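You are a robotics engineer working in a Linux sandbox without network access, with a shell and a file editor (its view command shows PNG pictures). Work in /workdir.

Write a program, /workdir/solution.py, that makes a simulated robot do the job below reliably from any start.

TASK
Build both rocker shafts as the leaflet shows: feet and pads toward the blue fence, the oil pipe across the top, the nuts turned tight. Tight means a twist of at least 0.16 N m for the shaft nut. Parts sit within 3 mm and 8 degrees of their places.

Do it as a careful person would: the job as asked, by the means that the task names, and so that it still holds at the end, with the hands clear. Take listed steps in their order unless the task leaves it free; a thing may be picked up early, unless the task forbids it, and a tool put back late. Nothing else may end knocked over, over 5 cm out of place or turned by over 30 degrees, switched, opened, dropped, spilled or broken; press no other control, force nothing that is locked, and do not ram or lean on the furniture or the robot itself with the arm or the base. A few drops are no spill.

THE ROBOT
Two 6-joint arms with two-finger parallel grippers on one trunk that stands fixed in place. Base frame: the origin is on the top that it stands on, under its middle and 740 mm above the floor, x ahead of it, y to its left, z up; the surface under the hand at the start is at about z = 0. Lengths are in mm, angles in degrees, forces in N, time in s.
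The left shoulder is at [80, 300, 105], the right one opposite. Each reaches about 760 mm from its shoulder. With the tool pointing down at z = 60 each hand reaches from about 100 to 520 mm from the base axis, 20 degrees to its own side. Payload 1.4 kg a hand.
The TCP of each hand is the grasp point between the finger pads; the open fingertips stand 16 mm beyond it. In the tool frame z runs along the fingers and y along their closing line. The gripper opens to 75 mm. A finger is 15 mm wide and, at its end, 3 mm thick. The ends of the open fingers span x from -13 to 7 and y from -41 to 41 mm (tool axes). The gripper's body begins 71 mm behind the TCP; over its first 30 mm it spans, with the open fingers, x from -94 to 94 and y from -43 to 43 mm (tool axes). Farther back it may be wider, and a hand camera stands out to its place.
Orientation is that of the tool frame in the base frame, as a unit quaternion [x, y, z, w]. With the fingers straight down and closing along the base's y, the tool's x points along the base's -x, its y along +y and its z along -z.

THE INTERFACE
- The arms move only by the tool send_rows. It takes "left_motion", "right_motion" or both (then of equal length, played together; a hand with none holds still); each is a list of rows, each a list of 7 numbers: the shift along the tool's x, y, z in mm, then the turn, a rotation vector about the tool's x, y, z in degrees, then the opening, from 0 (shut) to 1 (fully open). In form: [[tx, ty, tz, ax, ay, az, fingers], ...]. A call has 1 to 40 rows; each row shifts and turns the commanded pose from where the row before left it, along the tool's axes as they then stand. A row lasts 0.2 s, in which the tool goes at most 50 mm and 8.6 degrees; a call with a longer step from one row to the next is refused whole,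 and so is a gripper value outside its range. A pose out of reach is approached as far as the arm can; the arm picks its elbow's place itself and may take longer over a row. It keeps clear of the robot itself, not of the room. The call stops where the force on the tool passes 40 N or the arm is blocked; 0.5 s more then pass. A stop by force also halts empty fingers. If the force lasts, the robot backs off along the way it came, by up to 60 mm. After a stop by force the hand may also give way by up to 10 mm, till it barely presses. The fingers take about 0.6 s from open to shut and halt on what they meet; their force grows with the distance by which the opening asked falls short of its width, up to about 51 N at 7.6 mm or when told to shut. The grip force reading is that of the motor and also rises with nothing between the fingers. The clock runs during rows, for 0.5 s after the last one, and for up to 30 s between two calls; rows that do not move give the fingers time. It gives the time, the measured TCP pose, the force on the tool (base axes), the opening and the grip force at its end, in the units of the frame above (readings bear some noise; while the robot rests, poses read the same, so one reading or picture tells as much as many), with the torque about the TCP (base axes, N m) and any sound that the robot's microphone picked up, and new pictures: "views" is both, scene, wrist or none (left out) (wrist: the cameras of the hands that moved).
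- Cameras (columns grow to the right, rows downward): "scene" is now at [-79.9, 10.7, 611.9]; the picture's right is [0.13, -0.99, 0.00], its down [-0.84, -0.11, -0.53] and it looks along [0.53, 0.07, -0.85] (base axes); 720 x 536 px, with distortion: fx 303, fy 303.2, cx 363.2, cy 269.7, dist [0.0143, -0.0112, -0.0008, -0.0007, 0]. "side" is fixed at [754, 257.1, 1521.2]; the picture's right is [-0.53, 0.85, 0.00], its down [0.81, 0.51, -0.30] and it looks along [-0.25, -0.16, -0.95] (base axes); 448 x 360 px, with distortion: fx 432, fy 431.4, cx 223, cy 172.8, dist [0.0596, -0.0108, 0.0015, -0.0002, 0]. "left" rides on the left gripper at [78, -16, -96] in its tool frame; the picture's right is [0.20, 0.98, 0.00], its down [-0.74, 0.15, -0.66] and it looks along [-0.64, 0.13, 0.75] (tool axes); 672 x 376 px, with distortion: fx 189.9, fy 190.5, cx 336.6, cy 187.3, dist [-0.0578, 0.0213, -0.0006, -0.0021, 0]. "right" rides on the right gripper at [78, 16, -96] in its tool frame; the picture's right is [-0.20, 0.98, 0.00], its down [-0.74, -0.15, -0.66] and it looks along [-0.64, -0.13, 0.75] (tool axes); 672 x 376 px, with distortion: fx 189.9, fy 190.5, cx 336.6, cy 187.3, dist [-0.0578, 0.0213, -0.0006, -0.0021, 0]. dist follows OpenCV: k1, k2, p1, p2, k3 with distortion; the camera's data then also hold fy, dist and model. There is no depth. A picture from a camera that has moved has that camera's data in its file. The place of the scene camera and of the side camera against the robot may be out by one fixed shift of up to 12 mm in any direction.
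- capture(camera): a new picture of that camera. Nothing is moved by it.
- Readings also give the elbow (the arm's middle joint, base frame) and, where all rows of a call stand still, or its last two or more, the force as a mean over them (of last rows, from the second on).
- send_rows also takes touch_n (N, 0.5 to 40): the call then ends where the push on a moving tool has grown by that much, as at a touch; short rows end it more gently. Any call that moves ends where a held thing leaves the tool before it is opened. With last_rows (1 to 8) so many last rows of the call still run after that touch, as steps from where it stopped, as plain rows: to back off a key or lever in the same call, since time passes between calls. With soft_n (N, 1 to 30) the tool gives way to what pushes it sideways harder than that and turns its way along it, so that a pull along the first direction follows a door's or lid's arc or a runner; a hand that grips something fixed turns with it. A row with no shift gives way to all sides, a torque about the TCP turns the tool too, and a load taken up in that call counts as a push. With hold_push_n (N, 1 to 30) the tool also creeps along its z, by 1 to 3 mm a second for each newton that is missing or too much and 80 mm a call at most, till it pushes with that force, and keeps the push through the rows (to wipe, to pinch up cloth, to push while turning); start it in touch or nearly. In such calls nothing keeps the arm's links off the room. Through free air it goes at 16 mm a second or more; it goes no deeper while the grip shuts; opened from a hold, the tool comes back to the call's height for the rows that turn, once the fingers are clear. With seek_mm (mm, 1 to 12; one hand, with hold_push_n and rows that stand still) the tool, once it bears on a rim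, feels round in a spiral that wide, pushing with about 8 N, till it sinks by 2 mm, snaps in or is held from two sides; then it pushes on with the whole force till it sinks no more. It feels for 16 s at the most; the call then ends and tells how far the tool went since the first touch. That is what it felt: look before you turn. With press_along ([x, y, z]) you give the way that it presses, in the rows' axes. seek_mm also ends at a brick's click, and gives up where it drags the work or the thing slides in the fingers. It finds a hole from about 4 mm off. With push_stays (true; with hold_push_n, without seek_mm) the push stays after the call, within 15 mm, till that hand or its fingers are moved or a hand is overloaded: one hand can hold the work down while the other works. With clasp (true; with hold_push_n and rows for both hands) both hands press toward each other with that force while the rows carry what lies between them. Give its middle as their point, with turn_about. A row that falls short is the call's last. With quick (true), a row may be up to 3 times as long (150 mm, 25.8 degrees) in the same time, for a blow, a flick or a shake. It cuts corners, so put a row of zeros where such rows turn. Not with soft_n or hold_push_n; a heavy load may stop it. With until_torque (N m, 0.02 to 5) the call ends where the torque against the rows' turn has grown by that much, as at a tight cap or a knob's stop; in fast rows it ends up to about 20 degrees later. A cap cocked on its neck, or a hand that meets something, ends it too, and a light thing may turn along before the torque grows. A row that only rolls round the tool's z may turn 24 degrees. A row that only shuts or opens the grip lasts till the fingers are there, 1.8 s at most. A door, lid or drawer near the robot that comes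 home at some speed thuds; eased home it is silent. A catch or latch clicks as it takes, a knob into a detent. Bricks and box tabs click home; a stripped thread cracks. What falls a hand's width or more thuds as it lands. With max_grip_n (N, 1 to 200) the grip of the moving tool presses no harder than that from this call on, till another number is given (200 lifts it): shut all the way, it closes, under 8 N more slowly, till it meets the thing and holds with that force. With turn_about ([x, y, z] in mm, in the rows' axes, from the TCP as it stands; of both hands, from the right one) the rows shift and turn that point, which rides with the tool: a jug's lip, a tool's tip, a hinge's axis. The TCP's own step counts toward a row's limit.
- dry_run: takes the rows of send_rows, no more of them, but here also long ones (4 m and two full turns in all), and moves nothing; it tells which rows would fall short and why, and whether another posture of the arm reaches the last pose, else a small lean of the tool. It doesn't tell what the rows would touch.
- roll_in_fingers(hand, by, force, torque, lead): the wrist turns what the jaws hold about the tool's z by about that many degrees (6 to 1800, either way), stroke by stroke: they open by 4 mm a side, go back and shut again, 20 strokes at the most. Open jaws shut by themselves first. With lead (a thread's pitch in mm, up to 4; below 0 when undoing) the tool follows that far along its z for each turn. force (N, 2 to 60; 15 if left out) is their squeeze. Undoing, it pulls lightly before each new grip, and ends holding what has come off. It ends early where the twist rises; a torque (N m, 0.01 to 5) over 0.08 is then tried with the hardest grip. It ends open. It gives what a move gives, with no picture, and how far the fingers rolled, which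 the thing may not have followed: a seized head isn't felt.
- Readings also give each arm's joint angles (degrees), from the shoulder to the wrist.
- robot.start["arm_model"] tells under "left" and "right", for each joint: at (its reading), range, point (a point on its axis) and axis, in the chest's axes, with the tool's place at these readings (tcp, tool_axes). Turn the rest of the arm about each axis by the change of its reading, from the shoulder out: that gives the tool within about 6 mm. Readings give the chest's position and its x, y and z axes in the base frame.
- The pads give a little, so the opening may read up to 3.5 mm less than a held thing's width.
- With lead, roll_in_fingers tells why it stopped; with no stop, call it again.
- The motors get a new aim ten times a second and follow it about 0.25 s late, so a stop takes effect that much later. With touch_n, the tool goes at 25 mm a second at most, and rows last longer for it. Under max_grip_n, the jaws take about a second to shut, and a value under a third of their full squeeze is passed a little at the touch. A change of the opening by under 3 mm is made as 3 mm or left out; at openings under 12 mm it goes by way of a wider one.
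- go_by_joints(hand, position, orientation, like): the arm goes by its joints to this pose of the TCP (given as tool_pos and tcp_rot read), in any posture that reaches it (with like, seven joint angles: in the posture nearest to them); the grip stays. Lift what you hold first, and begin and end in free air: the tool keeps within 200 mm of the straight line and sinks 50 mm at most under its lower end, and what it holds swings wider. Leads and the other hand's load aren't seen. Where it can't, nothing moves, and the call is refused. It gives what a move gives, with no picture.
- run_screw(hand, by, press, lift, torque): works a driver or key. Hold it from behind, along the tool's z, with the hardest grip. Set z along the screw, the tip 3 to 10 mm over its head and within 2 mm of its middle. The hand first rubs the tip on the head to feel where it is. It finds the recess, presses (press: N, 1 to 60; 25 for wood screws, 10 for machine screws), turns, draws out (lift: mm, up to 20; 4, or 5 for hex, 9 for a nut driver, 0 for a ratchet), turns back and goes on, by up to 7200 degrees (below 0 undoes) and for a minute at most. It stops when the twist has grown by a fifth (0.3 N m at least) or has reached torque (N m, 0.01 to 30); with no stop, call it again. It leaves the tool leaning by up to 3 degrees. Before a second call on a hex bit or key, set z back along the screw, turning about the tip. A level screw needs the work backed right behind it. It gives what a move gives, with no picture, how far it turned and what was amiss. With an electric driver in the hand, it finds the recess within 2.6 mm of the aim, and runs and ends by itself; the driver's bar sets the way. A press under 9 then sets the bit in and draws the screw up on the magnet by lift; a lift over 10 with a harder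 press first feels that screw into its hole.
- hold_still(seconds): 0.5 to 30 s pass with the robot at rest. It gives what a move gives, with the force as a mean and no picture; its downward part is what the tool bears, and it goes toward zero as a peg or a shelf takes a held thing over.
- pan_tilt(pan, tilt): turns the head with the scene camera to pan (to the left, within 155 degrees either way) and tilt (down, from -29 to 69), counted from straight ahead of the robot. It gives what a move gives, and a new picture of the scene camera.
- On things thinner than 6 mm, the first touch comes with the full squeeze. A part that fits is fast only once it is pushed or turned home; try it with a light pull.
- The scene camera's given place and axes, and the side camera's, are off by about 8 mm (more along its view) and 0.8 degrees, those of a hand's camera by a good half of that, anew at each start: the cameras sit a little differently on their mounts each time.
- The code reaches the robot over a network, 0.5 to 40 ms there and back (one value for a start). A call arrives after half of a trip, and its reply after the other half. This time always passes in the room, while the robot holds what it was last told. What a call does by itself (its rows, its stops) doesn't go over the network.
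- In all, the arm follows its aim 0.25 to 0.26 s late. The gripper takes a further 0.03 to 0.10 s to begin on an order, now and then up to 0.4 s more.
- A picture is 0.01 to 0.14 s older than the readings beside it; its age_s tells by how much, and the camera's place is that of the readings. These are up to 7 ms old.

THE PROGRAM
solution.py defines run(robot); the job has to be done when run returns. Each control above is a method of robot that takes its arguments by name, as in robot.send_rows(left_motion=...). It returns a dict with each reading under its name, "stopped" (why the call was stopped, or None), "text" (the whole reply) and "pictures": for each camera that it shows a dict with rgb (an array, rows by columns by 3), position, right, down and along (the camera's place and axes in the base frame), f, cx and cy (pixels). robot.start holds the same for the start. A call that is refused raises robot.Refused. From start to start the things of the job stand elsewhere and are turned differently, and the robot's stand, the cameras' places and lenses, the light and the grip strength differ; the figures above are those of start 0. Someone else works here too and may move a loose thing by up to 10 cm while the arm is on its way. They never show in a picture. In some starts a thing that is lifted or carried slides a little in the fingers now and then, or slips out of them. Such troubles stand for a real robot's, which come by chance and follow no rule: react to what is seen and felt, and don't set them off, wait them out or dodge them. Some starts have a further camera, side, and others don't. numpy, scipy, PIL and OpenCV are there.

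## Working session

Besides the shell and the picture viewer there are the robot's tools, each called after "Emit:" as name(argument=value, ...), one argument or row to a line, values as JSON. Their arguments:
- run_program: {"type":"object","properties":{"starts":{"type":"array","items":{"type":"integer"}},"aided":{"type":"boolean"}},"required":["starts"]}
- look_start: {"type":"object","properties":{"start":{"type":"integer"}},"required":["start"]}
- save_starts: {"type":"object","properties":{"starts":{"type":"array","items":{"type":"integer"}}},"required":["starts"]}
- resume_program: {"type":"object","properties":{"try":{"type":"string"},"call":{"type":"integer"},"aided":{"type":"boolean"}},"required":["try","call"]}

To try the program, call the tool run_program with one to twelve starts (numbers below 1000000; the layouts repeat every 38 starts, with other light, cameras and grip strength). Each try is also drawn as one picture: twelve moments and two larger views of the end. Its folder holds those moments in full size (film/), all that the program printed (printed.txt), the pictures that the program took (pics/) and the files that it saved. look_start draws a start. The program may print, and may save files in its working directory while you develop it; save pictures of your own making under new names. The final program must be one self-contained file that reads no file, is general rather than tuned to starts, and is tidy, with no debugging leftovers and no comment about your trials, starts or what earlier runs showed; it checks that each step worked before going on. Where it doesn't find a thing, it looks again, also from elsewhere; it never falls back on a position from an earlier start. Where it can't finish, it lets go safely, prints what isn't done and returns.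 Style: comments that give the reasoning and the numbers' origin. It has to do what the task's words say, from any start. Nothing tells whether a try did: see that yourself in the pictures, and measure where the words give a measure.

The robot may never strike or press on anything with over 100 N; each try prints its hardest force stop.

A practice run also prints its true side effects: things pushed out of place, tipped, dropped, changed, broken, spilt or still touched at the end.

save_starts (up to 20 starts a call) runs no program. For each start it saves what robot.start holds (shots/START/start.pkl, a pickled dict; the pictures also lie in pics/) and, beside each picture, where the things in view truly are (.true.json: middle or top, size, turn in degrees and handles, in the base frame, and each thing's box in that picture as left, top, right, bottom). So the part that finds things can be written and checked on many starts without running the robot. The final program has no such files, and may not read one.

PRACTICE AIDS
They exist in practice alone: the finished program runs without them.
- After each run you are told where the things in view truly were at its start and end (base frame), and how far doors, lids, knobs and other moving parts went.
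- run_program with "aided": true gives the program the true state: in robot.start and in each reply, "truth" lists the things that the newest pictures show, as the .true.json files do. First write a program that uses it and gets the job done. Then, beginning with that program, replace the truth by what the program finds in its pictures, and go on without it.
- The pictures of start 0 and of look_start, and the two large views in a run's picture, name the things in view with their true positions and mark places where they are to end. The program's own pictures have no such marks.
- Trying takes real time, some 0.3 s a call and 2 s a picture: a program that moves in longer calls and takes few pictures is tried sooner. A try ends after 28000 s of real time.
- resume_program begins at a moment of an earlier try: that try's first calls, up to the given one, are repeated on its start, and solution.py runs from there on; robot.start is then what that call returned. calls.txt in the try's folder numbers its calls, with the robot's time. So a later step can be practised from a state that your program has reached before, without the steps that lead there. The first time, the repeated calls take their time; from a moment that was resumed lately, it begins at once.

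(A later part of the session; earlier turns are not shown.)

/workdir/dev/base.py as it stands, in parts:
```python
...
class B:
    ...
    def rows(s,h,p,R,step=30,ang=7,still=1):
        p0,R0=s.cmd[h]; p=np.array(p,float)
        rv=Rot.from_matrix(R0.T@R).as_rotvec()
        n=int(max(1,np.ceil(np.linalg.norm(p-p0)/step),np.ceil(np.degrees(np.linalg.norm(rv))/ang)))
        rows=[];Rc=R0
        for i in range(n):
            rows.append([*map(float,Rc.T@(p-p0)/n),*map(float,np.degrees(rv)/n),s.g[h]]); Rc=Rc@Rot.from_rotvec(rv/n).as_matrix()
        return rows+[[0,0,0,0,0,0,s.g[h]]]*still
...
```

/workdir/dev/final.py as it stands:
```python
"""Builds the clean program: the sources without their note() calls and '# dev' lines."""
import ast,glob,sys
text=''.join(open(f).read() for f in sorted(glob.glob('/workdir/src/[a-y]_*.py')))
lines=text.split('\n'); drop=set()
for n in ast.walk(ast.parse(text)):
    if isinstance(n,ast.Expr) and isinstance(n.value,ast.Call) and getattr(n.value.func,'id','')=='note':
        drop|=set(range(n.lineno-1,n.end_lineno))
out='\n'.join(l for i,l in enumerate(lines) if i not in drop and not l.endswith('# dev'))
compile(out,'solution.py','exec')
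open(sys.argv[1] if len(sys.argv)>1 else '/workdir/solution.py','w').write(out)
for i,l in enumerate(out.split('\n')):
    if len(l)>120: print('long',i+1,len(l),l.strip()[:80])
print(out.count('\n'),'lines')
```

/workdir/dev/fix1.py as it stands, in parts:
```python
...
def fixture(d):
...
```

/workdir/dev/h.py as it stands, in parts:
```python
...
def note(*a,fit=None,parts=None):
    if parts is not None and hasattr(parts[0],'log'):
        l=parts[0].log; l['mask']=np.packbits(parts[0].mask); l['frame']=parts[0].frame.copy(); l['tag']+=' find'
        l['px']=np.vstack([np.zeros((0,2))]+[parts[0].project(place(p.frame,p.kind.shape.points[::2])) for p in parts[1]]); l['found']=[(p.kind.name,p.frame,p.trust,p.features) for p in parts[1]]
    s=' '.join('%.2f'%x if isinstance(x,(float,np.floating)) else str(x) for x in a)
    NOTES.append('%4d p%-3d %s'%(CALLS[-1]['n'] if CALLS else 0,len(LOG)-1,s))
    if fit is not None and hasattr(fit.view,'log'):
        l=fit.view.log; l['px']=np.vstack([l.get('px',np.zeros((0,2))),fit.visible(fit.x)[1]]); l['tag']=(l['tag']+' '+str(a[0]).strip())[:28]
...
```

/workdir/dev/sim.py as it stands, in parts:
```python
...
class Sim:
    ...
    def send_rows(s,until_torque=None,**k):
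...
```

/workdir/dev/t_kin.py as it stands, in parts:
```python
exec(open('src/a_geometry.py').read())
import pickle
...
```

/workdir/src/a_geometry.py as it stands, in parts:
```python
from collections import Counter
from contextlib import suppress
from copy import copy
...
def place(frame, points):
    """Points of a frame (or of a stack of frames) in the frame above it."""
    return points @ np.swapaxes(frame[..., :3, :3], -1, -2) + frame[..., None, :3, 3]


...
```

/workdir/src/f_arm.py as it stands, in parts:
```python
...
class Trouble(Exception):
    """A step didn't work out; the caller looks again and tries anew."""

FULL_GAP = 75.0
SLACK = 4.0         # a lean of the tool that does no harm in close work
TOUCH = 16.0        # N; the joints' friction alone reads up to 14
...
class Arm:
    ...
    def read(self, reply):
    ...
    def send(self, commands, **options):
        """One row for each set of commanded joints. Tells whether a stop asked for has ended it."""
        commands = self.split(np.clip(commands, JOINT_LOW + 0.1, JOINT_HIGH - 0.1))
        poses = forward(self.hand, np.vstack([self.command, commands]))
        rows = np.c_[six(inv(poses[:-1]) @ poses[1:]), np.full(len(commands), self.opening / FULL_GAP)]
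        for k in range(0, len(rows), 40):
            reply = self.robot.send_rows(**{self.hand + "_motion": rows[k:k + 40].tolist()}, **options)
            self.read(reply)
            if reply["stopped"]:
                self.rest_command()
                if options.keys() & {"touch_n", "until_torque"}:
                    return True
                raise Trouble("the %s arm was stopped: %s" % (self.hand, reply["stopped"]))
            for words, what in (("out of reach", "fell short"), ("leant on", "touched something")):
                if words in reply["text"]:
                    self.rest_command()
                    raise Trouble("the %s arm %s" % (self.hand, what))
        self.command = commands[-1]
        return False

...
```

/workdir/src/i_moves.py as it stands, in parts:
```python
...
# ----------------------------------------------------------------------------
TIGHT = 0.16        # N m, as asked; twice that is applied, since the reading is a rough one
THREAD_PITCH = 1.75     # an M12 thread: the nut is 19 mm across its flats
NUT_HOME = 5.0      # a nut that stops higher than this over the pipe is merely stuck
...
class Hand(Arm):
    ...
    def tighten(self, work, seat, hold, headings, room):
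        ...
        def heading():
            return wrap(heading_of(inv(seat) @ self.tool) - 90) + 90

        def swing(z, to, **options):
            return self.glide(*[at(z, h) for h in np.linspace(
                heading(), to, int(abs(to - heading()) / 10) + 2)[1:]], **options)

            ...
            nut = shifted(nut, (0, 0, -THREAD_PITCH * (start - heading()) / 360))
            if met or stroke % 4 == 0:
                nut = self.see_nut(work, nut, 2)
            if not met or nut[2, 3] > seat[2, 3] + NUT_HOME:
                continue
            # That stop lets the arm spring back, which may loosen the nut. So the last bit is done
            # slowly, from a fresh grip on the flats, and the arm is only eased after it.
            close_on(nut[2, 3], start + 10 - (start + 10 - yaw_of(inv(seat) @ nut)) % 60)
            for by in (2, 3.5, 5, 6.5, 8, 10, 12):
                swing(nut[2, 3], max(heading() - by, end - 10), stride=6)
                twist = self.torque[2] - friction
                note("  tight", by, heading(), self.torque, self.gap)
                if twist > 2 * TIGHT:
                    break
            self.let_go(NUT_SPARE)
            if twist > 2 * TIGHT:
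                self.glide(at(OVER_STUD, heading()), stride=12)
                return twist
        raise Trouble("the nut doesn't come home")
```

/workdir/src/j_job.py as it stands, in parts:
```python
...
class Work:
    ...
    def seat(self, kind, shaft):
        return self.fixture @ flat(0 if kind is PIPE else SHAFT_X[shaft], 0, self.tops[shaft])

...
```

```bash
cd /workdir/dev; cp -r ../src /tmp/src_before_polish; ./px <<'EOF'
sub('src/a_geometry.py','from collections import Counter\n','''"""Builds the two rocker shafts as the leaflet shows, and turns their nuts tight.

The arms are soft and their readings are out by some millimetres and degrees, while the bores have
half a millimetre of play. So the fixture serves as the measure of all things:

1. The head camera finds the fixture. Each hand camera then looks at it from several postures, which
   tells where that arm truly is; later pictures of the fixture keep this up to date.
2. The parts are found by their colours, and known for sure by fitting their edges to close pictures.
3. For each step of the leaflet, the arm and the hold that suit both the bench and the shaft are
   chosen. A part that lies badly is first moved to a better place. It is looked at on the way to it,
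   in the fingers and over the shaft, is swept onto the shaft, and is looked at again on its seat.
4. The nuts are run down in strokes and turned till the wrist reads well over the twist asked for.

A step that fails raises Trouble: the hand gets clear, the bench is looked at anew, and the step is
tried again.
"""
from collections import Counter
''')
sub('src/f_arm.py','''            reply = self.robot.send_rows(**{self.hand + "_motion": rows[k:k + 40].tolist()}, **options)
            self.read(reply)
''','''            try:
                reply = self.robot.send_rows(**{self.hand + "_motion": rows[k:k + 40].tolist()}, **options)
            except self.robot.Refused as refusal:
                self.command = None
                raise Trouble("a move of the %s arm was refused: %s" % (self.hand, refusal)) from refusal
            self.read(reply)
''')
sub('src/f_arm.py','''FULL_GAP = 75.0
''','''TROUBLES = (Trouble, ValueError)    # numpy raises the latter where a fit or a search has nothing to go on
FULL_GAP = 75.0
''')
sub('src/i_moves.py','''TIGHT = 0.16        # N m, as asked; twice that is applied, since the reading is a rough one
''','''TIGHT = 0.16        # N m, as asked. The reading is a rough one: it has to show twice that, and more is tried
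''')
sub('src/i_moves.py','''            for by in (2, 3.5, 5, 6.5, 8, 10, 12):
                swing(nut[2, 3], max(heading() - by, end - 10), stride=6)
                twist = self.torque[2] - friction
                note("  tight", by, heading(), self.torque, self.gap)
                if twist > 2 * TIGHT:
                    break
''','''            twist = 0.0
            for by in (2, 3.5, 5, 6.5, 8, 10, 12):
                swing(nut[2, 3], max(heading() - by, end - 10), stride=6)
                twist = max(twist, self.torque[2] - friction)
                note("  tight", by, heading(), self.torque, self.gap)
                if twist > 2.5 * TIGHT:
                    break
''')
EOF
cd /workdir; grep -n "except Trouble\|suppress(Trouble" src/*.py; cat src/g_plan.py | head -250
```

```text
src/f_arm.py:160:            with suppress(Trouble):
src/j_job.py:164:            except Trouble as trouble:
src/j_job.py:176:            except Trouble as trouble:
src/j_job.py:460:            except Trouble as trouble:
src/j_job.py:507:            except Trouble as trouble:
src/j_job.py:531:    except Trouble as trouble:
src/j_job.py:537:    except Trouble as trouble:


# ----------------------------------------------------------------------------
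# Choosing holds. A part stays level, so one hold has to do both where it lies and where it goes.
# ----------------------------------------------------------------------------
HOVER = 45.0        # the hand looks at a part from this far over its hold
OVER_STUD = STUD_TOP + 14
SPARE = 20.0        # the fingers open this much wider than the part to take it
LET_GO = 7.0        # and this much to let it go next to the fence
NUT_SPARE = 12.0    # and this much to swing round a nut's corners
DRAGS = (40, 65, 100)   # how far a part may be dragged at a time
PASSING_GAP = 42.0  # the opening with which they pass either side of a hub


def above(tools, height):
    """These poses, raised in the plane between the fingers, so that they pass the part."""
    way = (0, 0, 1) - tools[..., 2, 1:2] * tools[..., :3, 1]
    return shifted(tools, height * way / way[..., 2:])


def hover(tools, height=HOVER):
    """Over these poses, and a little toward the hand, so that a far reach grows no farther."""
    return shifted(above(tools, height), -height / 3 * tools[..., :3, 2] * (1, 1, 0))


def comfort(chain, room, tools, gap):
    """A mark for each of the tool's poses: -inf where it is out of reach or too near something."""
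    q = chain.solve(tools)
    marks = np.minimum(leeway(q), 14) / 2
    good = marks > 1
    marks[~good] = -np.inf
    if good.any():
        bulk = room.bulk(chain, q[good])
        tips = room.tips(chain, tools[good], finger_balls(gap[good] if np.ndim(gap) else gap), bench=False)
        marks[good] += np.where((bulk > 5) & (tips > 1.5),
                                np.minimum(bulk, 25) / 2.5 + np.minimum(tips, 8), -np.inf)
        marks[good] -= room.dislike(chain, tools[good])
    return marks


def visit_marks(chain, room, tools, gap):
    """How well the hand comes down to these poses."""
    marks = comfort(chain, room, tools, gap)
    good = np.isfinite(marks)
    marks[good] = np.minimum(marks[good], comfort(chain, room, hover(tools[good]), gap[good] if np.ndim(gap) else gap))
    return marks


def bench_marks(chain, room, kind, frames, wanted=None):
    """marks[frame, turn, hold]: how well the hand takes the part there, or sets it down."""
    frames = frames[:, None] @ flat(0, 0, 0, kind.turns)
    marks = np.full(frames.shape[:2] + (len(kind.holds),), -np.inf)
    for k in np.flatnonzero(np.isfinite(wanted)) if wanted is not None else range(len(kind.holds)):
        hold = kind.holds[k]
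        low = visit_marks(chain, room, hold.at(frames.reshape(-1, 4, 4)), hold.width + SPARE)
        marks[..., k] = low.reshape(frames.shape[:2]) - hold.awkward
    return marks


def shaft_marks(chain, room, kind, seat):
    """marks[seating, hold] for putting a part on its seat, and how far over it the hand must let go.

    The fence and the shaft's top keep the gripper from the lower seats; the part slides the rest.
    """
    heights = np.r_[np.arange(OVER_STUD - seat[2, 3], 0, -4.0), 0]
    marks = np.full((len(kind.seatings), len(kind.holds)), -np.inf)
    drops = np.zeros(marks.shape)
    for (i, yaw), (k, hold) in product(enumerate(kind.seatings), enumerate(kind.holds)):
        tools = seat @ flat(0, 0, heights, yaw) @ hold.tool
        reach = leeway(chain.solve(tools)).min() if hold.pitch >= 20 else 0
        if reach < 3:
            continue
        clear = np.isfinite(comfort(chain, room, tools, hold.width + LET_GO))
        last = np.argmin(np.r_[clear, False]) - 1
        # The part must be well on the shaft by then; the pipe and the nuts go all the way.
        if last >= 0 and heights[last] <= max(0, SHOULDER_Z - 25 - seat[2, 3]):
            drops[i, k] = heights[last]
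            # A steep hand sees the part and the stud from above, not edge on. A rocker that is held
            # aslant brushes the fingers as it falls, and turns.
            marks[i, k] = (min(reach, 12) - 0.25 * heights[last] - 0.3 * hold.pitch - kind.seatings[yaw]
                           - 1.5 * hold.awkward ** 2 * (heights[last] > 0) - room.dislike(chain, tools[0]))
    return marks, drops


def stand_offs(tools):
    """These poses, drawn off the shaft in three ways: level, or upward where the arm can't fold as far."""
    ahead = turn(2, heading_of(tools))[..., 0]
    return np.array([shifted(tools, (0, 0, up) - back * ahead) for back, up in ((35, 0), (20, 15), (6, 28))])


def squaring(seat):
    """Ways to push a rocker true: the poses in which both fingertips touch its front, either side of
    the hub, those to start from, and the opening."""
    back = np.c_[FINGER_BACK, 0 * FINGER_Z, FINGER_Z]
    tools = []
    for rot in attitude(90, np.arange(25, 60, 5.0)):
        # The tips reach 9 mm down the rocker's side, which stands 8.7 mm before the shaft.
        edge = back @ rot.T
        reach = np.interp(edge[0, 2] + np.array([0, 9]), edge[:, 2], edge[:, 1]).max()
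        tools.append(seat @ pose(rot, (0, -8.7 - reach, 5 - edge[0, 2])))
    return np.array(tools), shifted(np.array(tools), -12 * seat[:3, 1]), PASSING_GAP


def pressing(seat, kind, along):
    """The same to press a part down, with the fingertips astride the shaft, along mm beyond its axis."""
    heading, pitch = (grid.ravel() for grid in np.meshgrid(np.arange(30, 151, 15.0), np.arange(25, 60, 5.0)))
    rots = attitude(heading, pitch)
    tools = seat @ pose(rots, (0, 0, kind.height) + along * turn(2, heading)[..., 0]
                        - rots @ (FINGER_FACE, 0, FINGER_Z[0]))
    # From as high as it can hang, but not from where the tips could land on the shaft's shoulder.
    rise = np.clip(SHOULDER_Z - 3 - seat[2, 3] - kind.height, 14, 50)
    return tools, shifted(tools, (0, 0, rise)), 2 * SHAFT_RADIUS + 3.4


def best_of(marks):
    """The highest mark and its indices."""
    return (marks.max(), *np.unravel_index(marks.argmax(), marks.shape))


def widest_swing(chain, room, seat):
    """The hold on a nut that can turn it farthest in one stroke: its mark, the hold and the headings."""
    headings = np.arange(-60, 241, 5.0)
    best = (-np.inf, None, None)
    for hold in NUT.holds[1:]:
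        marks = np.min([comfort(chain, room, seat @ flat(0, 0, z, headings) @ hold.tool, hold.width + NUT_SPARE)
                        for z in (0, 12, OVER_STUD - seat[2, 3])], 0)
        for count in (23, 21, 13, 11):      # strokes of 110, 100, 60 or 50 degrees
            spans = np.lib.stride_tricks.sliding_window_view(marks, count).min(1)
            mark = spans.max() + 0.6 * count - 0.2 * hold.pitch
            if mark > best[0]:
                best = (mark, hold, headings[[spans.argmax() + count - 1, spans.argmax()]])
    return best


PADS = np.array([(x, side * 0.01, z, 0) for side in (-1, 1) for x in (3, -3) for z in (14.5, 9)])


class Pinches:
    """Rough holds on a part as it lies, drawn at random. They only have to shift it on the bench, so
    the hand may lean any way and come skewed: the closing fingers turn the part square.

    tools are the tool's poses in the part's frame before the fingers close, held those after it.
    """

    def __init__(self, part, count=40000):
        kind = part.kind
        x, y, z, heading, roll, width = kind.pinches[draw.integers(len(kind.pinches), size=count)].T
        lines = flat(0, 0, 0, draw.choice(kind.turns, count)) @ flat(x, y, z, heading) @ pose(turn(0, roll))
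        skews = draw.normal(size=(count, 3)) * (15, 0, 35) * draw.random((count, 1))
        square = lines @ nudge(np.c_[0 * skews, skews]) @ inv(lines)
        tools = part.frame @ square @ lines @ pose(at=(0, 0, 0), rot=turn(1, draw.uniform(0, 360, count)) @ turn(
            2, draw.choice((0, 180), count))) @ pose(at=(0, 0, -10))
        down = tools[:, 2, 2] < -0.5
        tools, square, skews, width, off = tools[down], square[down], skews[down], width[down], np.hypot(x, y)[down]
        gaps = np.minimum(width + draw.choice((12, 20, 36), len(width)), FULL_GAP)
        ground = max(0, lowest(part.frame, kind.balls)) + draw.uniform(0.5, 3, len(width))
        tools = inv(part.frame) @ above(tools, np.maximum(0, ground - finger_height(tools, gaps))[:, None])
        # How deep the pads of the shallower finger would be in the part, 4 mm on from the touch.
        bite = -kind.gaps(carried(tools, finger_balls(width - 8, PADS))).reshape(-1, 2, 4).min(2).max(1)
        k = np.flatnonzero(bite > 1.4)[:5000]
        clear = np.min([kind.gaps(carried(tools[k], finger_balls(gaps[k], balls))).min(1)
                        for balls in np.array_split(FINGERS, 8)], 0)
        marks = (np.minimum(clear - 6, 0) + 2 * np.minimum(bite[k] - 3.5, 0) - np.abs(skews[k]) @ (0.15, 0, 0.12)
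                 - off[k] / 20)
        k, self.marks = k[clear > 2], marks[clear > 2]
        self.tools, self.held, self.gaps = tools[k], inv(square[k]) @ tools[k], gaps[k]


def finger_height(tools, gaps):
    return lowest(tools, FINGERS) - gaps / 2 * np.abs(tools[:, 2, 1])


def best_shift(chain, room, part, pinches, spots, onward):
    """The best way to bring a part to one of the spots, whose marks are onward: its mark, the pinch's
    number and the part's pose as it is let go.

    A part that has tipped over is put down as nearly upright as the hand can, and falls the rest.
    """
    taken = pinches.marks + visit_marks(chain, room, part.frame @ pinches.tools, pinches.gaps)
    if not np.isfinite(taken).any() or not len(spots):
        return -np.inf, None, None
    k = draw.choice(np.flatnonzero(np.isfinite(taken)), 30000)
    tilts = draw.uniform(0, lean_of(part.frame), len(k))
    axes = turn(2, draw.uniform(0, 360, len(k)))[..., 0]
    rests = nudge(np.c_[0 * axes, axes * tilts[:, None]])
    rests[:, 2, 3] -= lowest(rests, part.kind.balls)
    drops = np.maximum(0, 0.5 - finger_height(rests @ pinches.held[k], pinches.gaps[k]))
    rests[:, 2, 3] += drops
    tools, costs = rests @ pinches.held[k], 0.3 * tilts + 0.5 * drops
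    fit = (lowest(tools, body_balls(chain.hand)) > 7) & (tools[:, 2, 2] < -0.25) & (np.abs(tools[:, 2, 1]) < 0.85)
    n = draw.choice(np.argsort(np.where(fit, costs - taken[k], np.inf))[:np.clip(fit.sum(), 1, 1000)], 8000)
    j = draw.integers(len(spots), size=len(n))
    goals = spots[j] @ flat(0, 0, 0, draw.choice(part.kind.turns, len(n))) @ rests[n]
    stages = np.array([taken[k[n]], visit_marks(chain, room, goals @ pinches.held[k[n]], pinches.gaps[k[n]]),
                       onward[j]])
    mark, best = best_of(stages.min(0) + 0.1 * stages.sum(0) - costs[n])
    return mark, k[n[best]], goals[best]


def ease(room, points):
    """A mark for places on the bench: with room round them, and neither near an arm nor far from both."""
    gaps = room.gaps(np.c_[points[:, :2], 0 * points[:, :2]], bench=False)
    reach = np.min([norm(points - base, axis=1) for base in BASE.values()], 0)
    return np.minimum(gaps, 100) / 20 - np.abs(reach - 330) / 30


def best_drag(chain, room, part, count=200000):
    """The best way to drag a part that can't be gripped where it lies: the shut fingers reach over one
    of its edges, bear on it and draw back. Gives a mark, the tool's pose in the part's frame, and the way."""
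    kind = part.kind
    balls = carried(part.frame, kind.balls)
    middle = balls[:, :3].mean(0)
    # The tips go beyond an outer edge or into a bore: x, y, the top's height, and how far on at least and most.
    hooks = [(x, y, z + size, 7, 15) for x, y, z, size in balls if z > middle[2] - 0.1]
    if lean_of(part.frame) < 1:
        hooks += [(*(part.frame @ (x, 0, kind.height, 1))[:3], 0, bore - 5) for x, bore in kind.bores] * len(hooks)
    # Drawn at random: the share of that stretch, the heading, the pitch and the roll. Rolled on its
    # side, with the camera out of the way, the hand can lie flatter and reaches farther.
    edges, choice = draw.choice(hooks, count), draw.random((count, 4)) * (1, 360, 68, 360)
    for anew in (True, False):
        ahead = turn(2, choice[:, 1])[..., 0]
        tips = edges[:, :3] + ahead * (edges[:, 3:4] + choice[:, :1] * np.diff(edges[:, 3:])) + (0, 0, 6)
        rots = attitude(choice[:, 1], choice[:, 2]) @ turn(2, choice[:, 3])
        tools = pose(rots, tips - rots @ FINGERS[:4, :3].mean(0))
        k = np.flatnonzero(leeway(chain.solve(tools)) > 2)
        k = k[(norm(tips[k, None, :2] - balls[:, :2], axis=2) - balls[:, 3]).min(1) > 2.5][:10000]
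        if not len(k):
            return -np.inf, None, None
        if anew:    # few may be in reach, so more are drawn round those that are
            k = draw.choice(k, count // 4)
            edges, choice = edges[k], choice[k] + draw.normal(size=(len(k), 4)) * (0.3, 6, 3, 20)
            choice = np.clip(choice, (0, -90, 0, -90), (1, 450, 68, 450))
    k = k[np.isfinite(comfort(chain, room, tools[k], 0))][:2000]
    if not len(k):
        return -np.inf, None, None
    tools, ways, arms = tools[k], -draw.choice(DRAGS, (len(k), 1)) * ahead[k], middle - edges[k, :3]
    marks = np.min([comfort(chain, Room([]), shifted(tools, (0, 0, -6)), 0)]
                   + [visit_marks(chain, room, shifted(tools, share * ways), 0) for share in (0, 0.5, 1)], 0)
    marks[kind.gaps(carried(inv(part.frame) @ tools, FINGERS)).min(1) < 0] = -np.inf
    # Wanted: fingers whose underside falls steeply, a pull in line with the part's middle, a free way.
    fall = lowest(tools, FINGERS[FINGERS[:, 2] == 1]) - lowest(tools, FINGERS[:4])
    swept = room.gaps(carried(pose(at=np.linspace(0, 1, 6)[:, None, None] * ways), balls[::2]), bench=False)
    mark, best = best_of(marks / 2 + 2 * np.minimum(fall, 7) - np.abs(np.cross(arms, ahead[k])[:, 2]) / 5
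                         + np.minimum(swept.min((0, 2)), 4) + 3 * ease(room, middle + ways))
    return mark, inv(part.frame) @ tools[best], ways[best]
```

```bash
cd /workdir; sed -i 's/except Trouble as trouble:/except TROUBLES as trouble:/' src/j_job.py; cd dev; python final.py /tmp/final_check.py; python -m pyflakes /tmp/final_check.py 2>&1 | head; ./mk2.sh h.py e15.py; cat e15.py | head -40; python - <<'EOF'
used=[0,1,2,3,9,20,22,27,38,76,77,80,81,84,93,94,99,115,119,122,125,128,131,133,143,158,159,162,163,164,165,167,168,173,176,177,178,180,182,183,184,185,186,187,188,189,191,194,198,201,204,207,209,213,219,227,229,239,242,243,245,247,267,277,315]
from collections import Counter
c=Counter(u%38 for u in used if u>=158)
print(sorted(c.items())); print([l for l in range(38) if l not in c])
EOF
```

```text
2736 lines
python3.13: No module named pyflakes

[(1, 3), (4, 1), (6, 1), (7, 1), (8, 1), (10, 1), (11, 5), (12, 1), (13, 1), (14, 2), (15, 2), (16, 1), (17, 2), (19, 2), (21, 1), (23, 1), (24, 1), (25, 1), (26, 1), (28, 1), (29, 1), (30, 1), (31, 1), (32, 1), (33, 1), (34, 1), (35, 1), (36, 1), (37, 2)]
[0, 2, 3, 5, 9, 18, 20, 22, 27]
```

```bash
cd /workdir/dev; cat mk2.sh; cat h.py | head -80; tail -30 ../solution.py; cat mon.sh
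```

```text
#!/bin/bash
cat /workdir/src/[a-y]_*.py "$@" > /workdir/solution.py

# ---- dev harness
import pickle,time,io,zlib,traceback
np.set_printoptions(suppress=True,linewidth=200,precision=1)
LOG=[]; CALLS=[]; NOTES=[]; SNAP={}
def note(*a,fit=None,parts=None):
    if parts is not None and hasattr(parts[0],'log'):
        l=parts[0].log; l['mask']=np.packbits(parts[0].mask); l['frame']=parts[0].frame.copy(); l['tag']+=' find'
        l['px']=np.vstack([np.zeros((0,2))]+[parts[0].project(place(p.frame,p.kind.shape.points[::2])) for p in parts[1]]); l['found']=[(p.kind.name,p.frame,p.trust,p.features) for p in parts[1]]
    s=' '.join('%.2f'%x if isinstance(x,(float,np.floating)) else str(x) for x in a)
    NOTES.append('%4d p%-3d %s'%(CALLS[-1]['n'] if CALLS else 0,len(LOG)-1,s))
    if fit is not None and hasattr(fit.view,'log'):
        l=fit.view.log; l['px']=np.vstack([l.get('px',np.zeros((0,2))),fit.visible(fit.x)[1]]); l['tag']=(l['tag']+' '+str(a[0]).strip())[:28]
def look(self):
    p=self.robot.capture(camera=self.hand)['pictures'][self.hand]
    v=View(p); v.cover_gripper(self.mount,self.gap); v.frame=self.tool@self.mount
    p=dict(p); p['jpg']=cv2.imencode('.webp',p.pop('rgb'),[cv2.IMWRITE_WEBP_QUALITY,101])[1]
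    LOG.append(dict(cam=self.hand,h=self.hand,tag='',pic=p,frame=v.frame.copy(),mount=self.mount,gap=self.gap,q=self.q.copy(),n=CALLS[-1]['n'],
       chain=dict(vars(self.chain)),kind=self.kind and self.kind.name,hold=self.hold)); v.log=LOG[-1]
    return v
Arm.look=look
class Spy:
    def __init__(s,robot,n=0): s.r=robot; s.start=robot.start; s.Refused=robot.Refused; s.n=n
    def __getattr__(s,name):
        def call(**k):
            out=getattr(s.r,name)(**k); s.n+=name!='dry_run'
            CALLS.append(dict(n=s.n,name=name,args=k,out={a:b for a,b in out.items() if a!='pictures'}))
            if out.get('stopped'): note('STOP',out['stopped'])
            if 'scene' in out.get('pictures',{}):
                p=dict(out['pictures']['scene']); p['jpg']=cv2.imencode('.webp',p.pop('rgb'),[cv2.IMWRITE_WEBP_QUALITY,101])[1]; LOG.append(dict(cam='scene',tag='scene',pic=p,n=s.n))
            return out
        return call
_send=Arm.send
def send(self,commands,**o):
    try: return _send(self,commands,**o)
    finally: CALLS[-1].update(h=self.hand,cmds=np.array(commands),motors=self.motors.copy(),tool=self.tool)
Arm.send=send
CLS=lambda:{k:v for k,v in globals().items() if isinstance(v,type) and v.__module__==Arm.__module__}
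def freeze(o):
    if isinstance(o,Kind): return ('@kind',o.name)
    if isinstance(o,Spy): return ('@robot',)
    if type(o).__name__ in CLS(): return ('@obj',type(o).__name__,id(o),{k:freeze(v) for k,v in vars(o).items() if k not in ('tones','slants','rgb','log')})
    if isinstance(o,list): return [freeze(x) for x in o]
    if isinstance(o,dict): return {freeze(k):freeze(v) for k,v in o.items()}
    return o.copy() if isinstance(o,np.ndarray) else o
def thaw(o,robot,seen):
    if isinstance(o,tuple) and o and isinstance(o[0],str) and o[0][:1]=='@':
        if o[0]=='@kind': return [k for k in KINDS if k.name==o[1]][0]
        if o[0]=='@robot': return robot
        if o[2] not in seen: seen[o[2]]=x=object.__new__(CLS()[o[1]]); vars(x).update({k:thaw(v,robot,seen) for k,v in o[3].items()})
        return seen[o[2]]
    if isinstance(o,list): return [thaw(x,robot,seen) for x in o]
    if isinstance(o,dict): return {thaw(k,robot,seen):thaw(v,robot,seen) for k,v in o.items()}
    return o
def snap(job): SNAP[job.robot.n]=zlib.compress(pickle.dumps(freeze(job)),1); note('SNAP',job.robot.n,len(job.work.fitted),'clock',[c['out']['clock'] for c in CALLS if 'clock' in c['out']][-1:])
def restore(robot,run,n):
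    job=thaw(pickle.loads(zlib.decompress(pickle.load(open('/workdir/runs/%s/log.pkl'%run,'rb'))['snap'][n])),robot,{})
    for a in job.arms.values(): a.command=None; a.bound_for=None; a.trail=[]; a.arrival=None
    vars(job).setdefault('setbacks',[]); vars(job).setdefault('lost_at',{}); vars(job).setdefault('last_place',None)
    if job.bench.bare.shape!=BENCH.shape[:2]: old=job.bench; job.bench=Bench(job.work.fixture); job.bench.parts=old.parts; job.stale=True
    vars(job).setdefault('workers',list(job.arms.values()))
    vars(job.bench).setdefault('rack',[])
    vars(job.bench).setdefault('odd',job.bench.bare&False)
    return job
def save(**k):
    pickle.dump(dict(log=LOG,calls=CALLS,snap=SNAP,**k),open('log.pkl','wb')); open('notes.txt','w').write('\n'.join(NOTES)+'\n')
_head=Job.head_view
def head_view(s,*a):
    v=_head(s,*a); v.log=LOG[-1]; return v
Job.head_view=head_view
_step,_run,_check=Job.step,run,Job.check_rockers
UPTO=99; RESUME=None; JOB=[]
def step(s,kind,shaft):
    JOB[:]=[s]; s.asked=getattr(s,'asked',0)+1
    if s.asked<=len(s.work.fitted): return
    if vars(s).pop('stale',0): s.overlook(s.head_views())
    snap(s)
    if len(s.work.fitted)>=UPTO: raise Trouble('enough')
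    _step(s,kind,shaft)
def check(s):
    vars(job.bench).setdefault('rack',[])
    vars(job.bench).setdefault('odd',job.bench.bare&False)
    return job
def save(**k):
    pickle.dump(dict(log=LOG,calls=CALLS,snap=SNAP,**k),open('log.pkl','wb')); open('notes.txt','w').write('\n'.join(NOTES)+'\n')
_head=Job.head_view
def head_view(s,*a):
    v=_head(s,*a); v.log=LOG[-1]; return v
Job.head_view=head_view
_step,_run,_check=Job.step,run,Job.check_rockers
UPTO=99; RESUME=None; JOB=[]
def step(s,kind,shaft):
    JOB[:]=[s]; s.asked=getattr(s,'asked',0)+1
    if s.asked<=len(s.work.fitted): return
    if vars(s).pop('stale',0): s.overlook(s.head_views())
    snap(s)
    if len(s.work.fitted)>=UPTO: raise Trouble('enough')
    _step(s,kind,shaft)
def check(s):
    if s.asked<len(s.work.fitted): return []
    snap(s); return _check(s)
Job.step,Job.check_rockers=step,check
def run(robot):
    spy=Spy(robot,RESUME[1] if RESUME else 0)
    if RESUME:
        Job.__init__=lambda s,r:vars(s).update(vars(restore(r,*RESUME)),asked=0); Job.prepare=lambda s:None
    try: _run(spy)
    except Exception: note('CRASH',traceback.format_exc()); raise
    finally: save(fixture=JOB and JOB[0].work.fixture,parts=JOB and [(p.kind.name,p.frame,p.trust) for p in JOB[0].bench.parts])

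#!/bin/bash
for i in $(seq 1 ${1:-240}); do echo "$(date +%T) $(cat /sys/fs/cgroup/memory.current 2>/dev/null) $(ps -eo rss,pcpu,comm | grep -i python | awk '{printf "%d/%s ",$1/1024,$2}')"; sleep 15; done > /tmp/mon.txt
```

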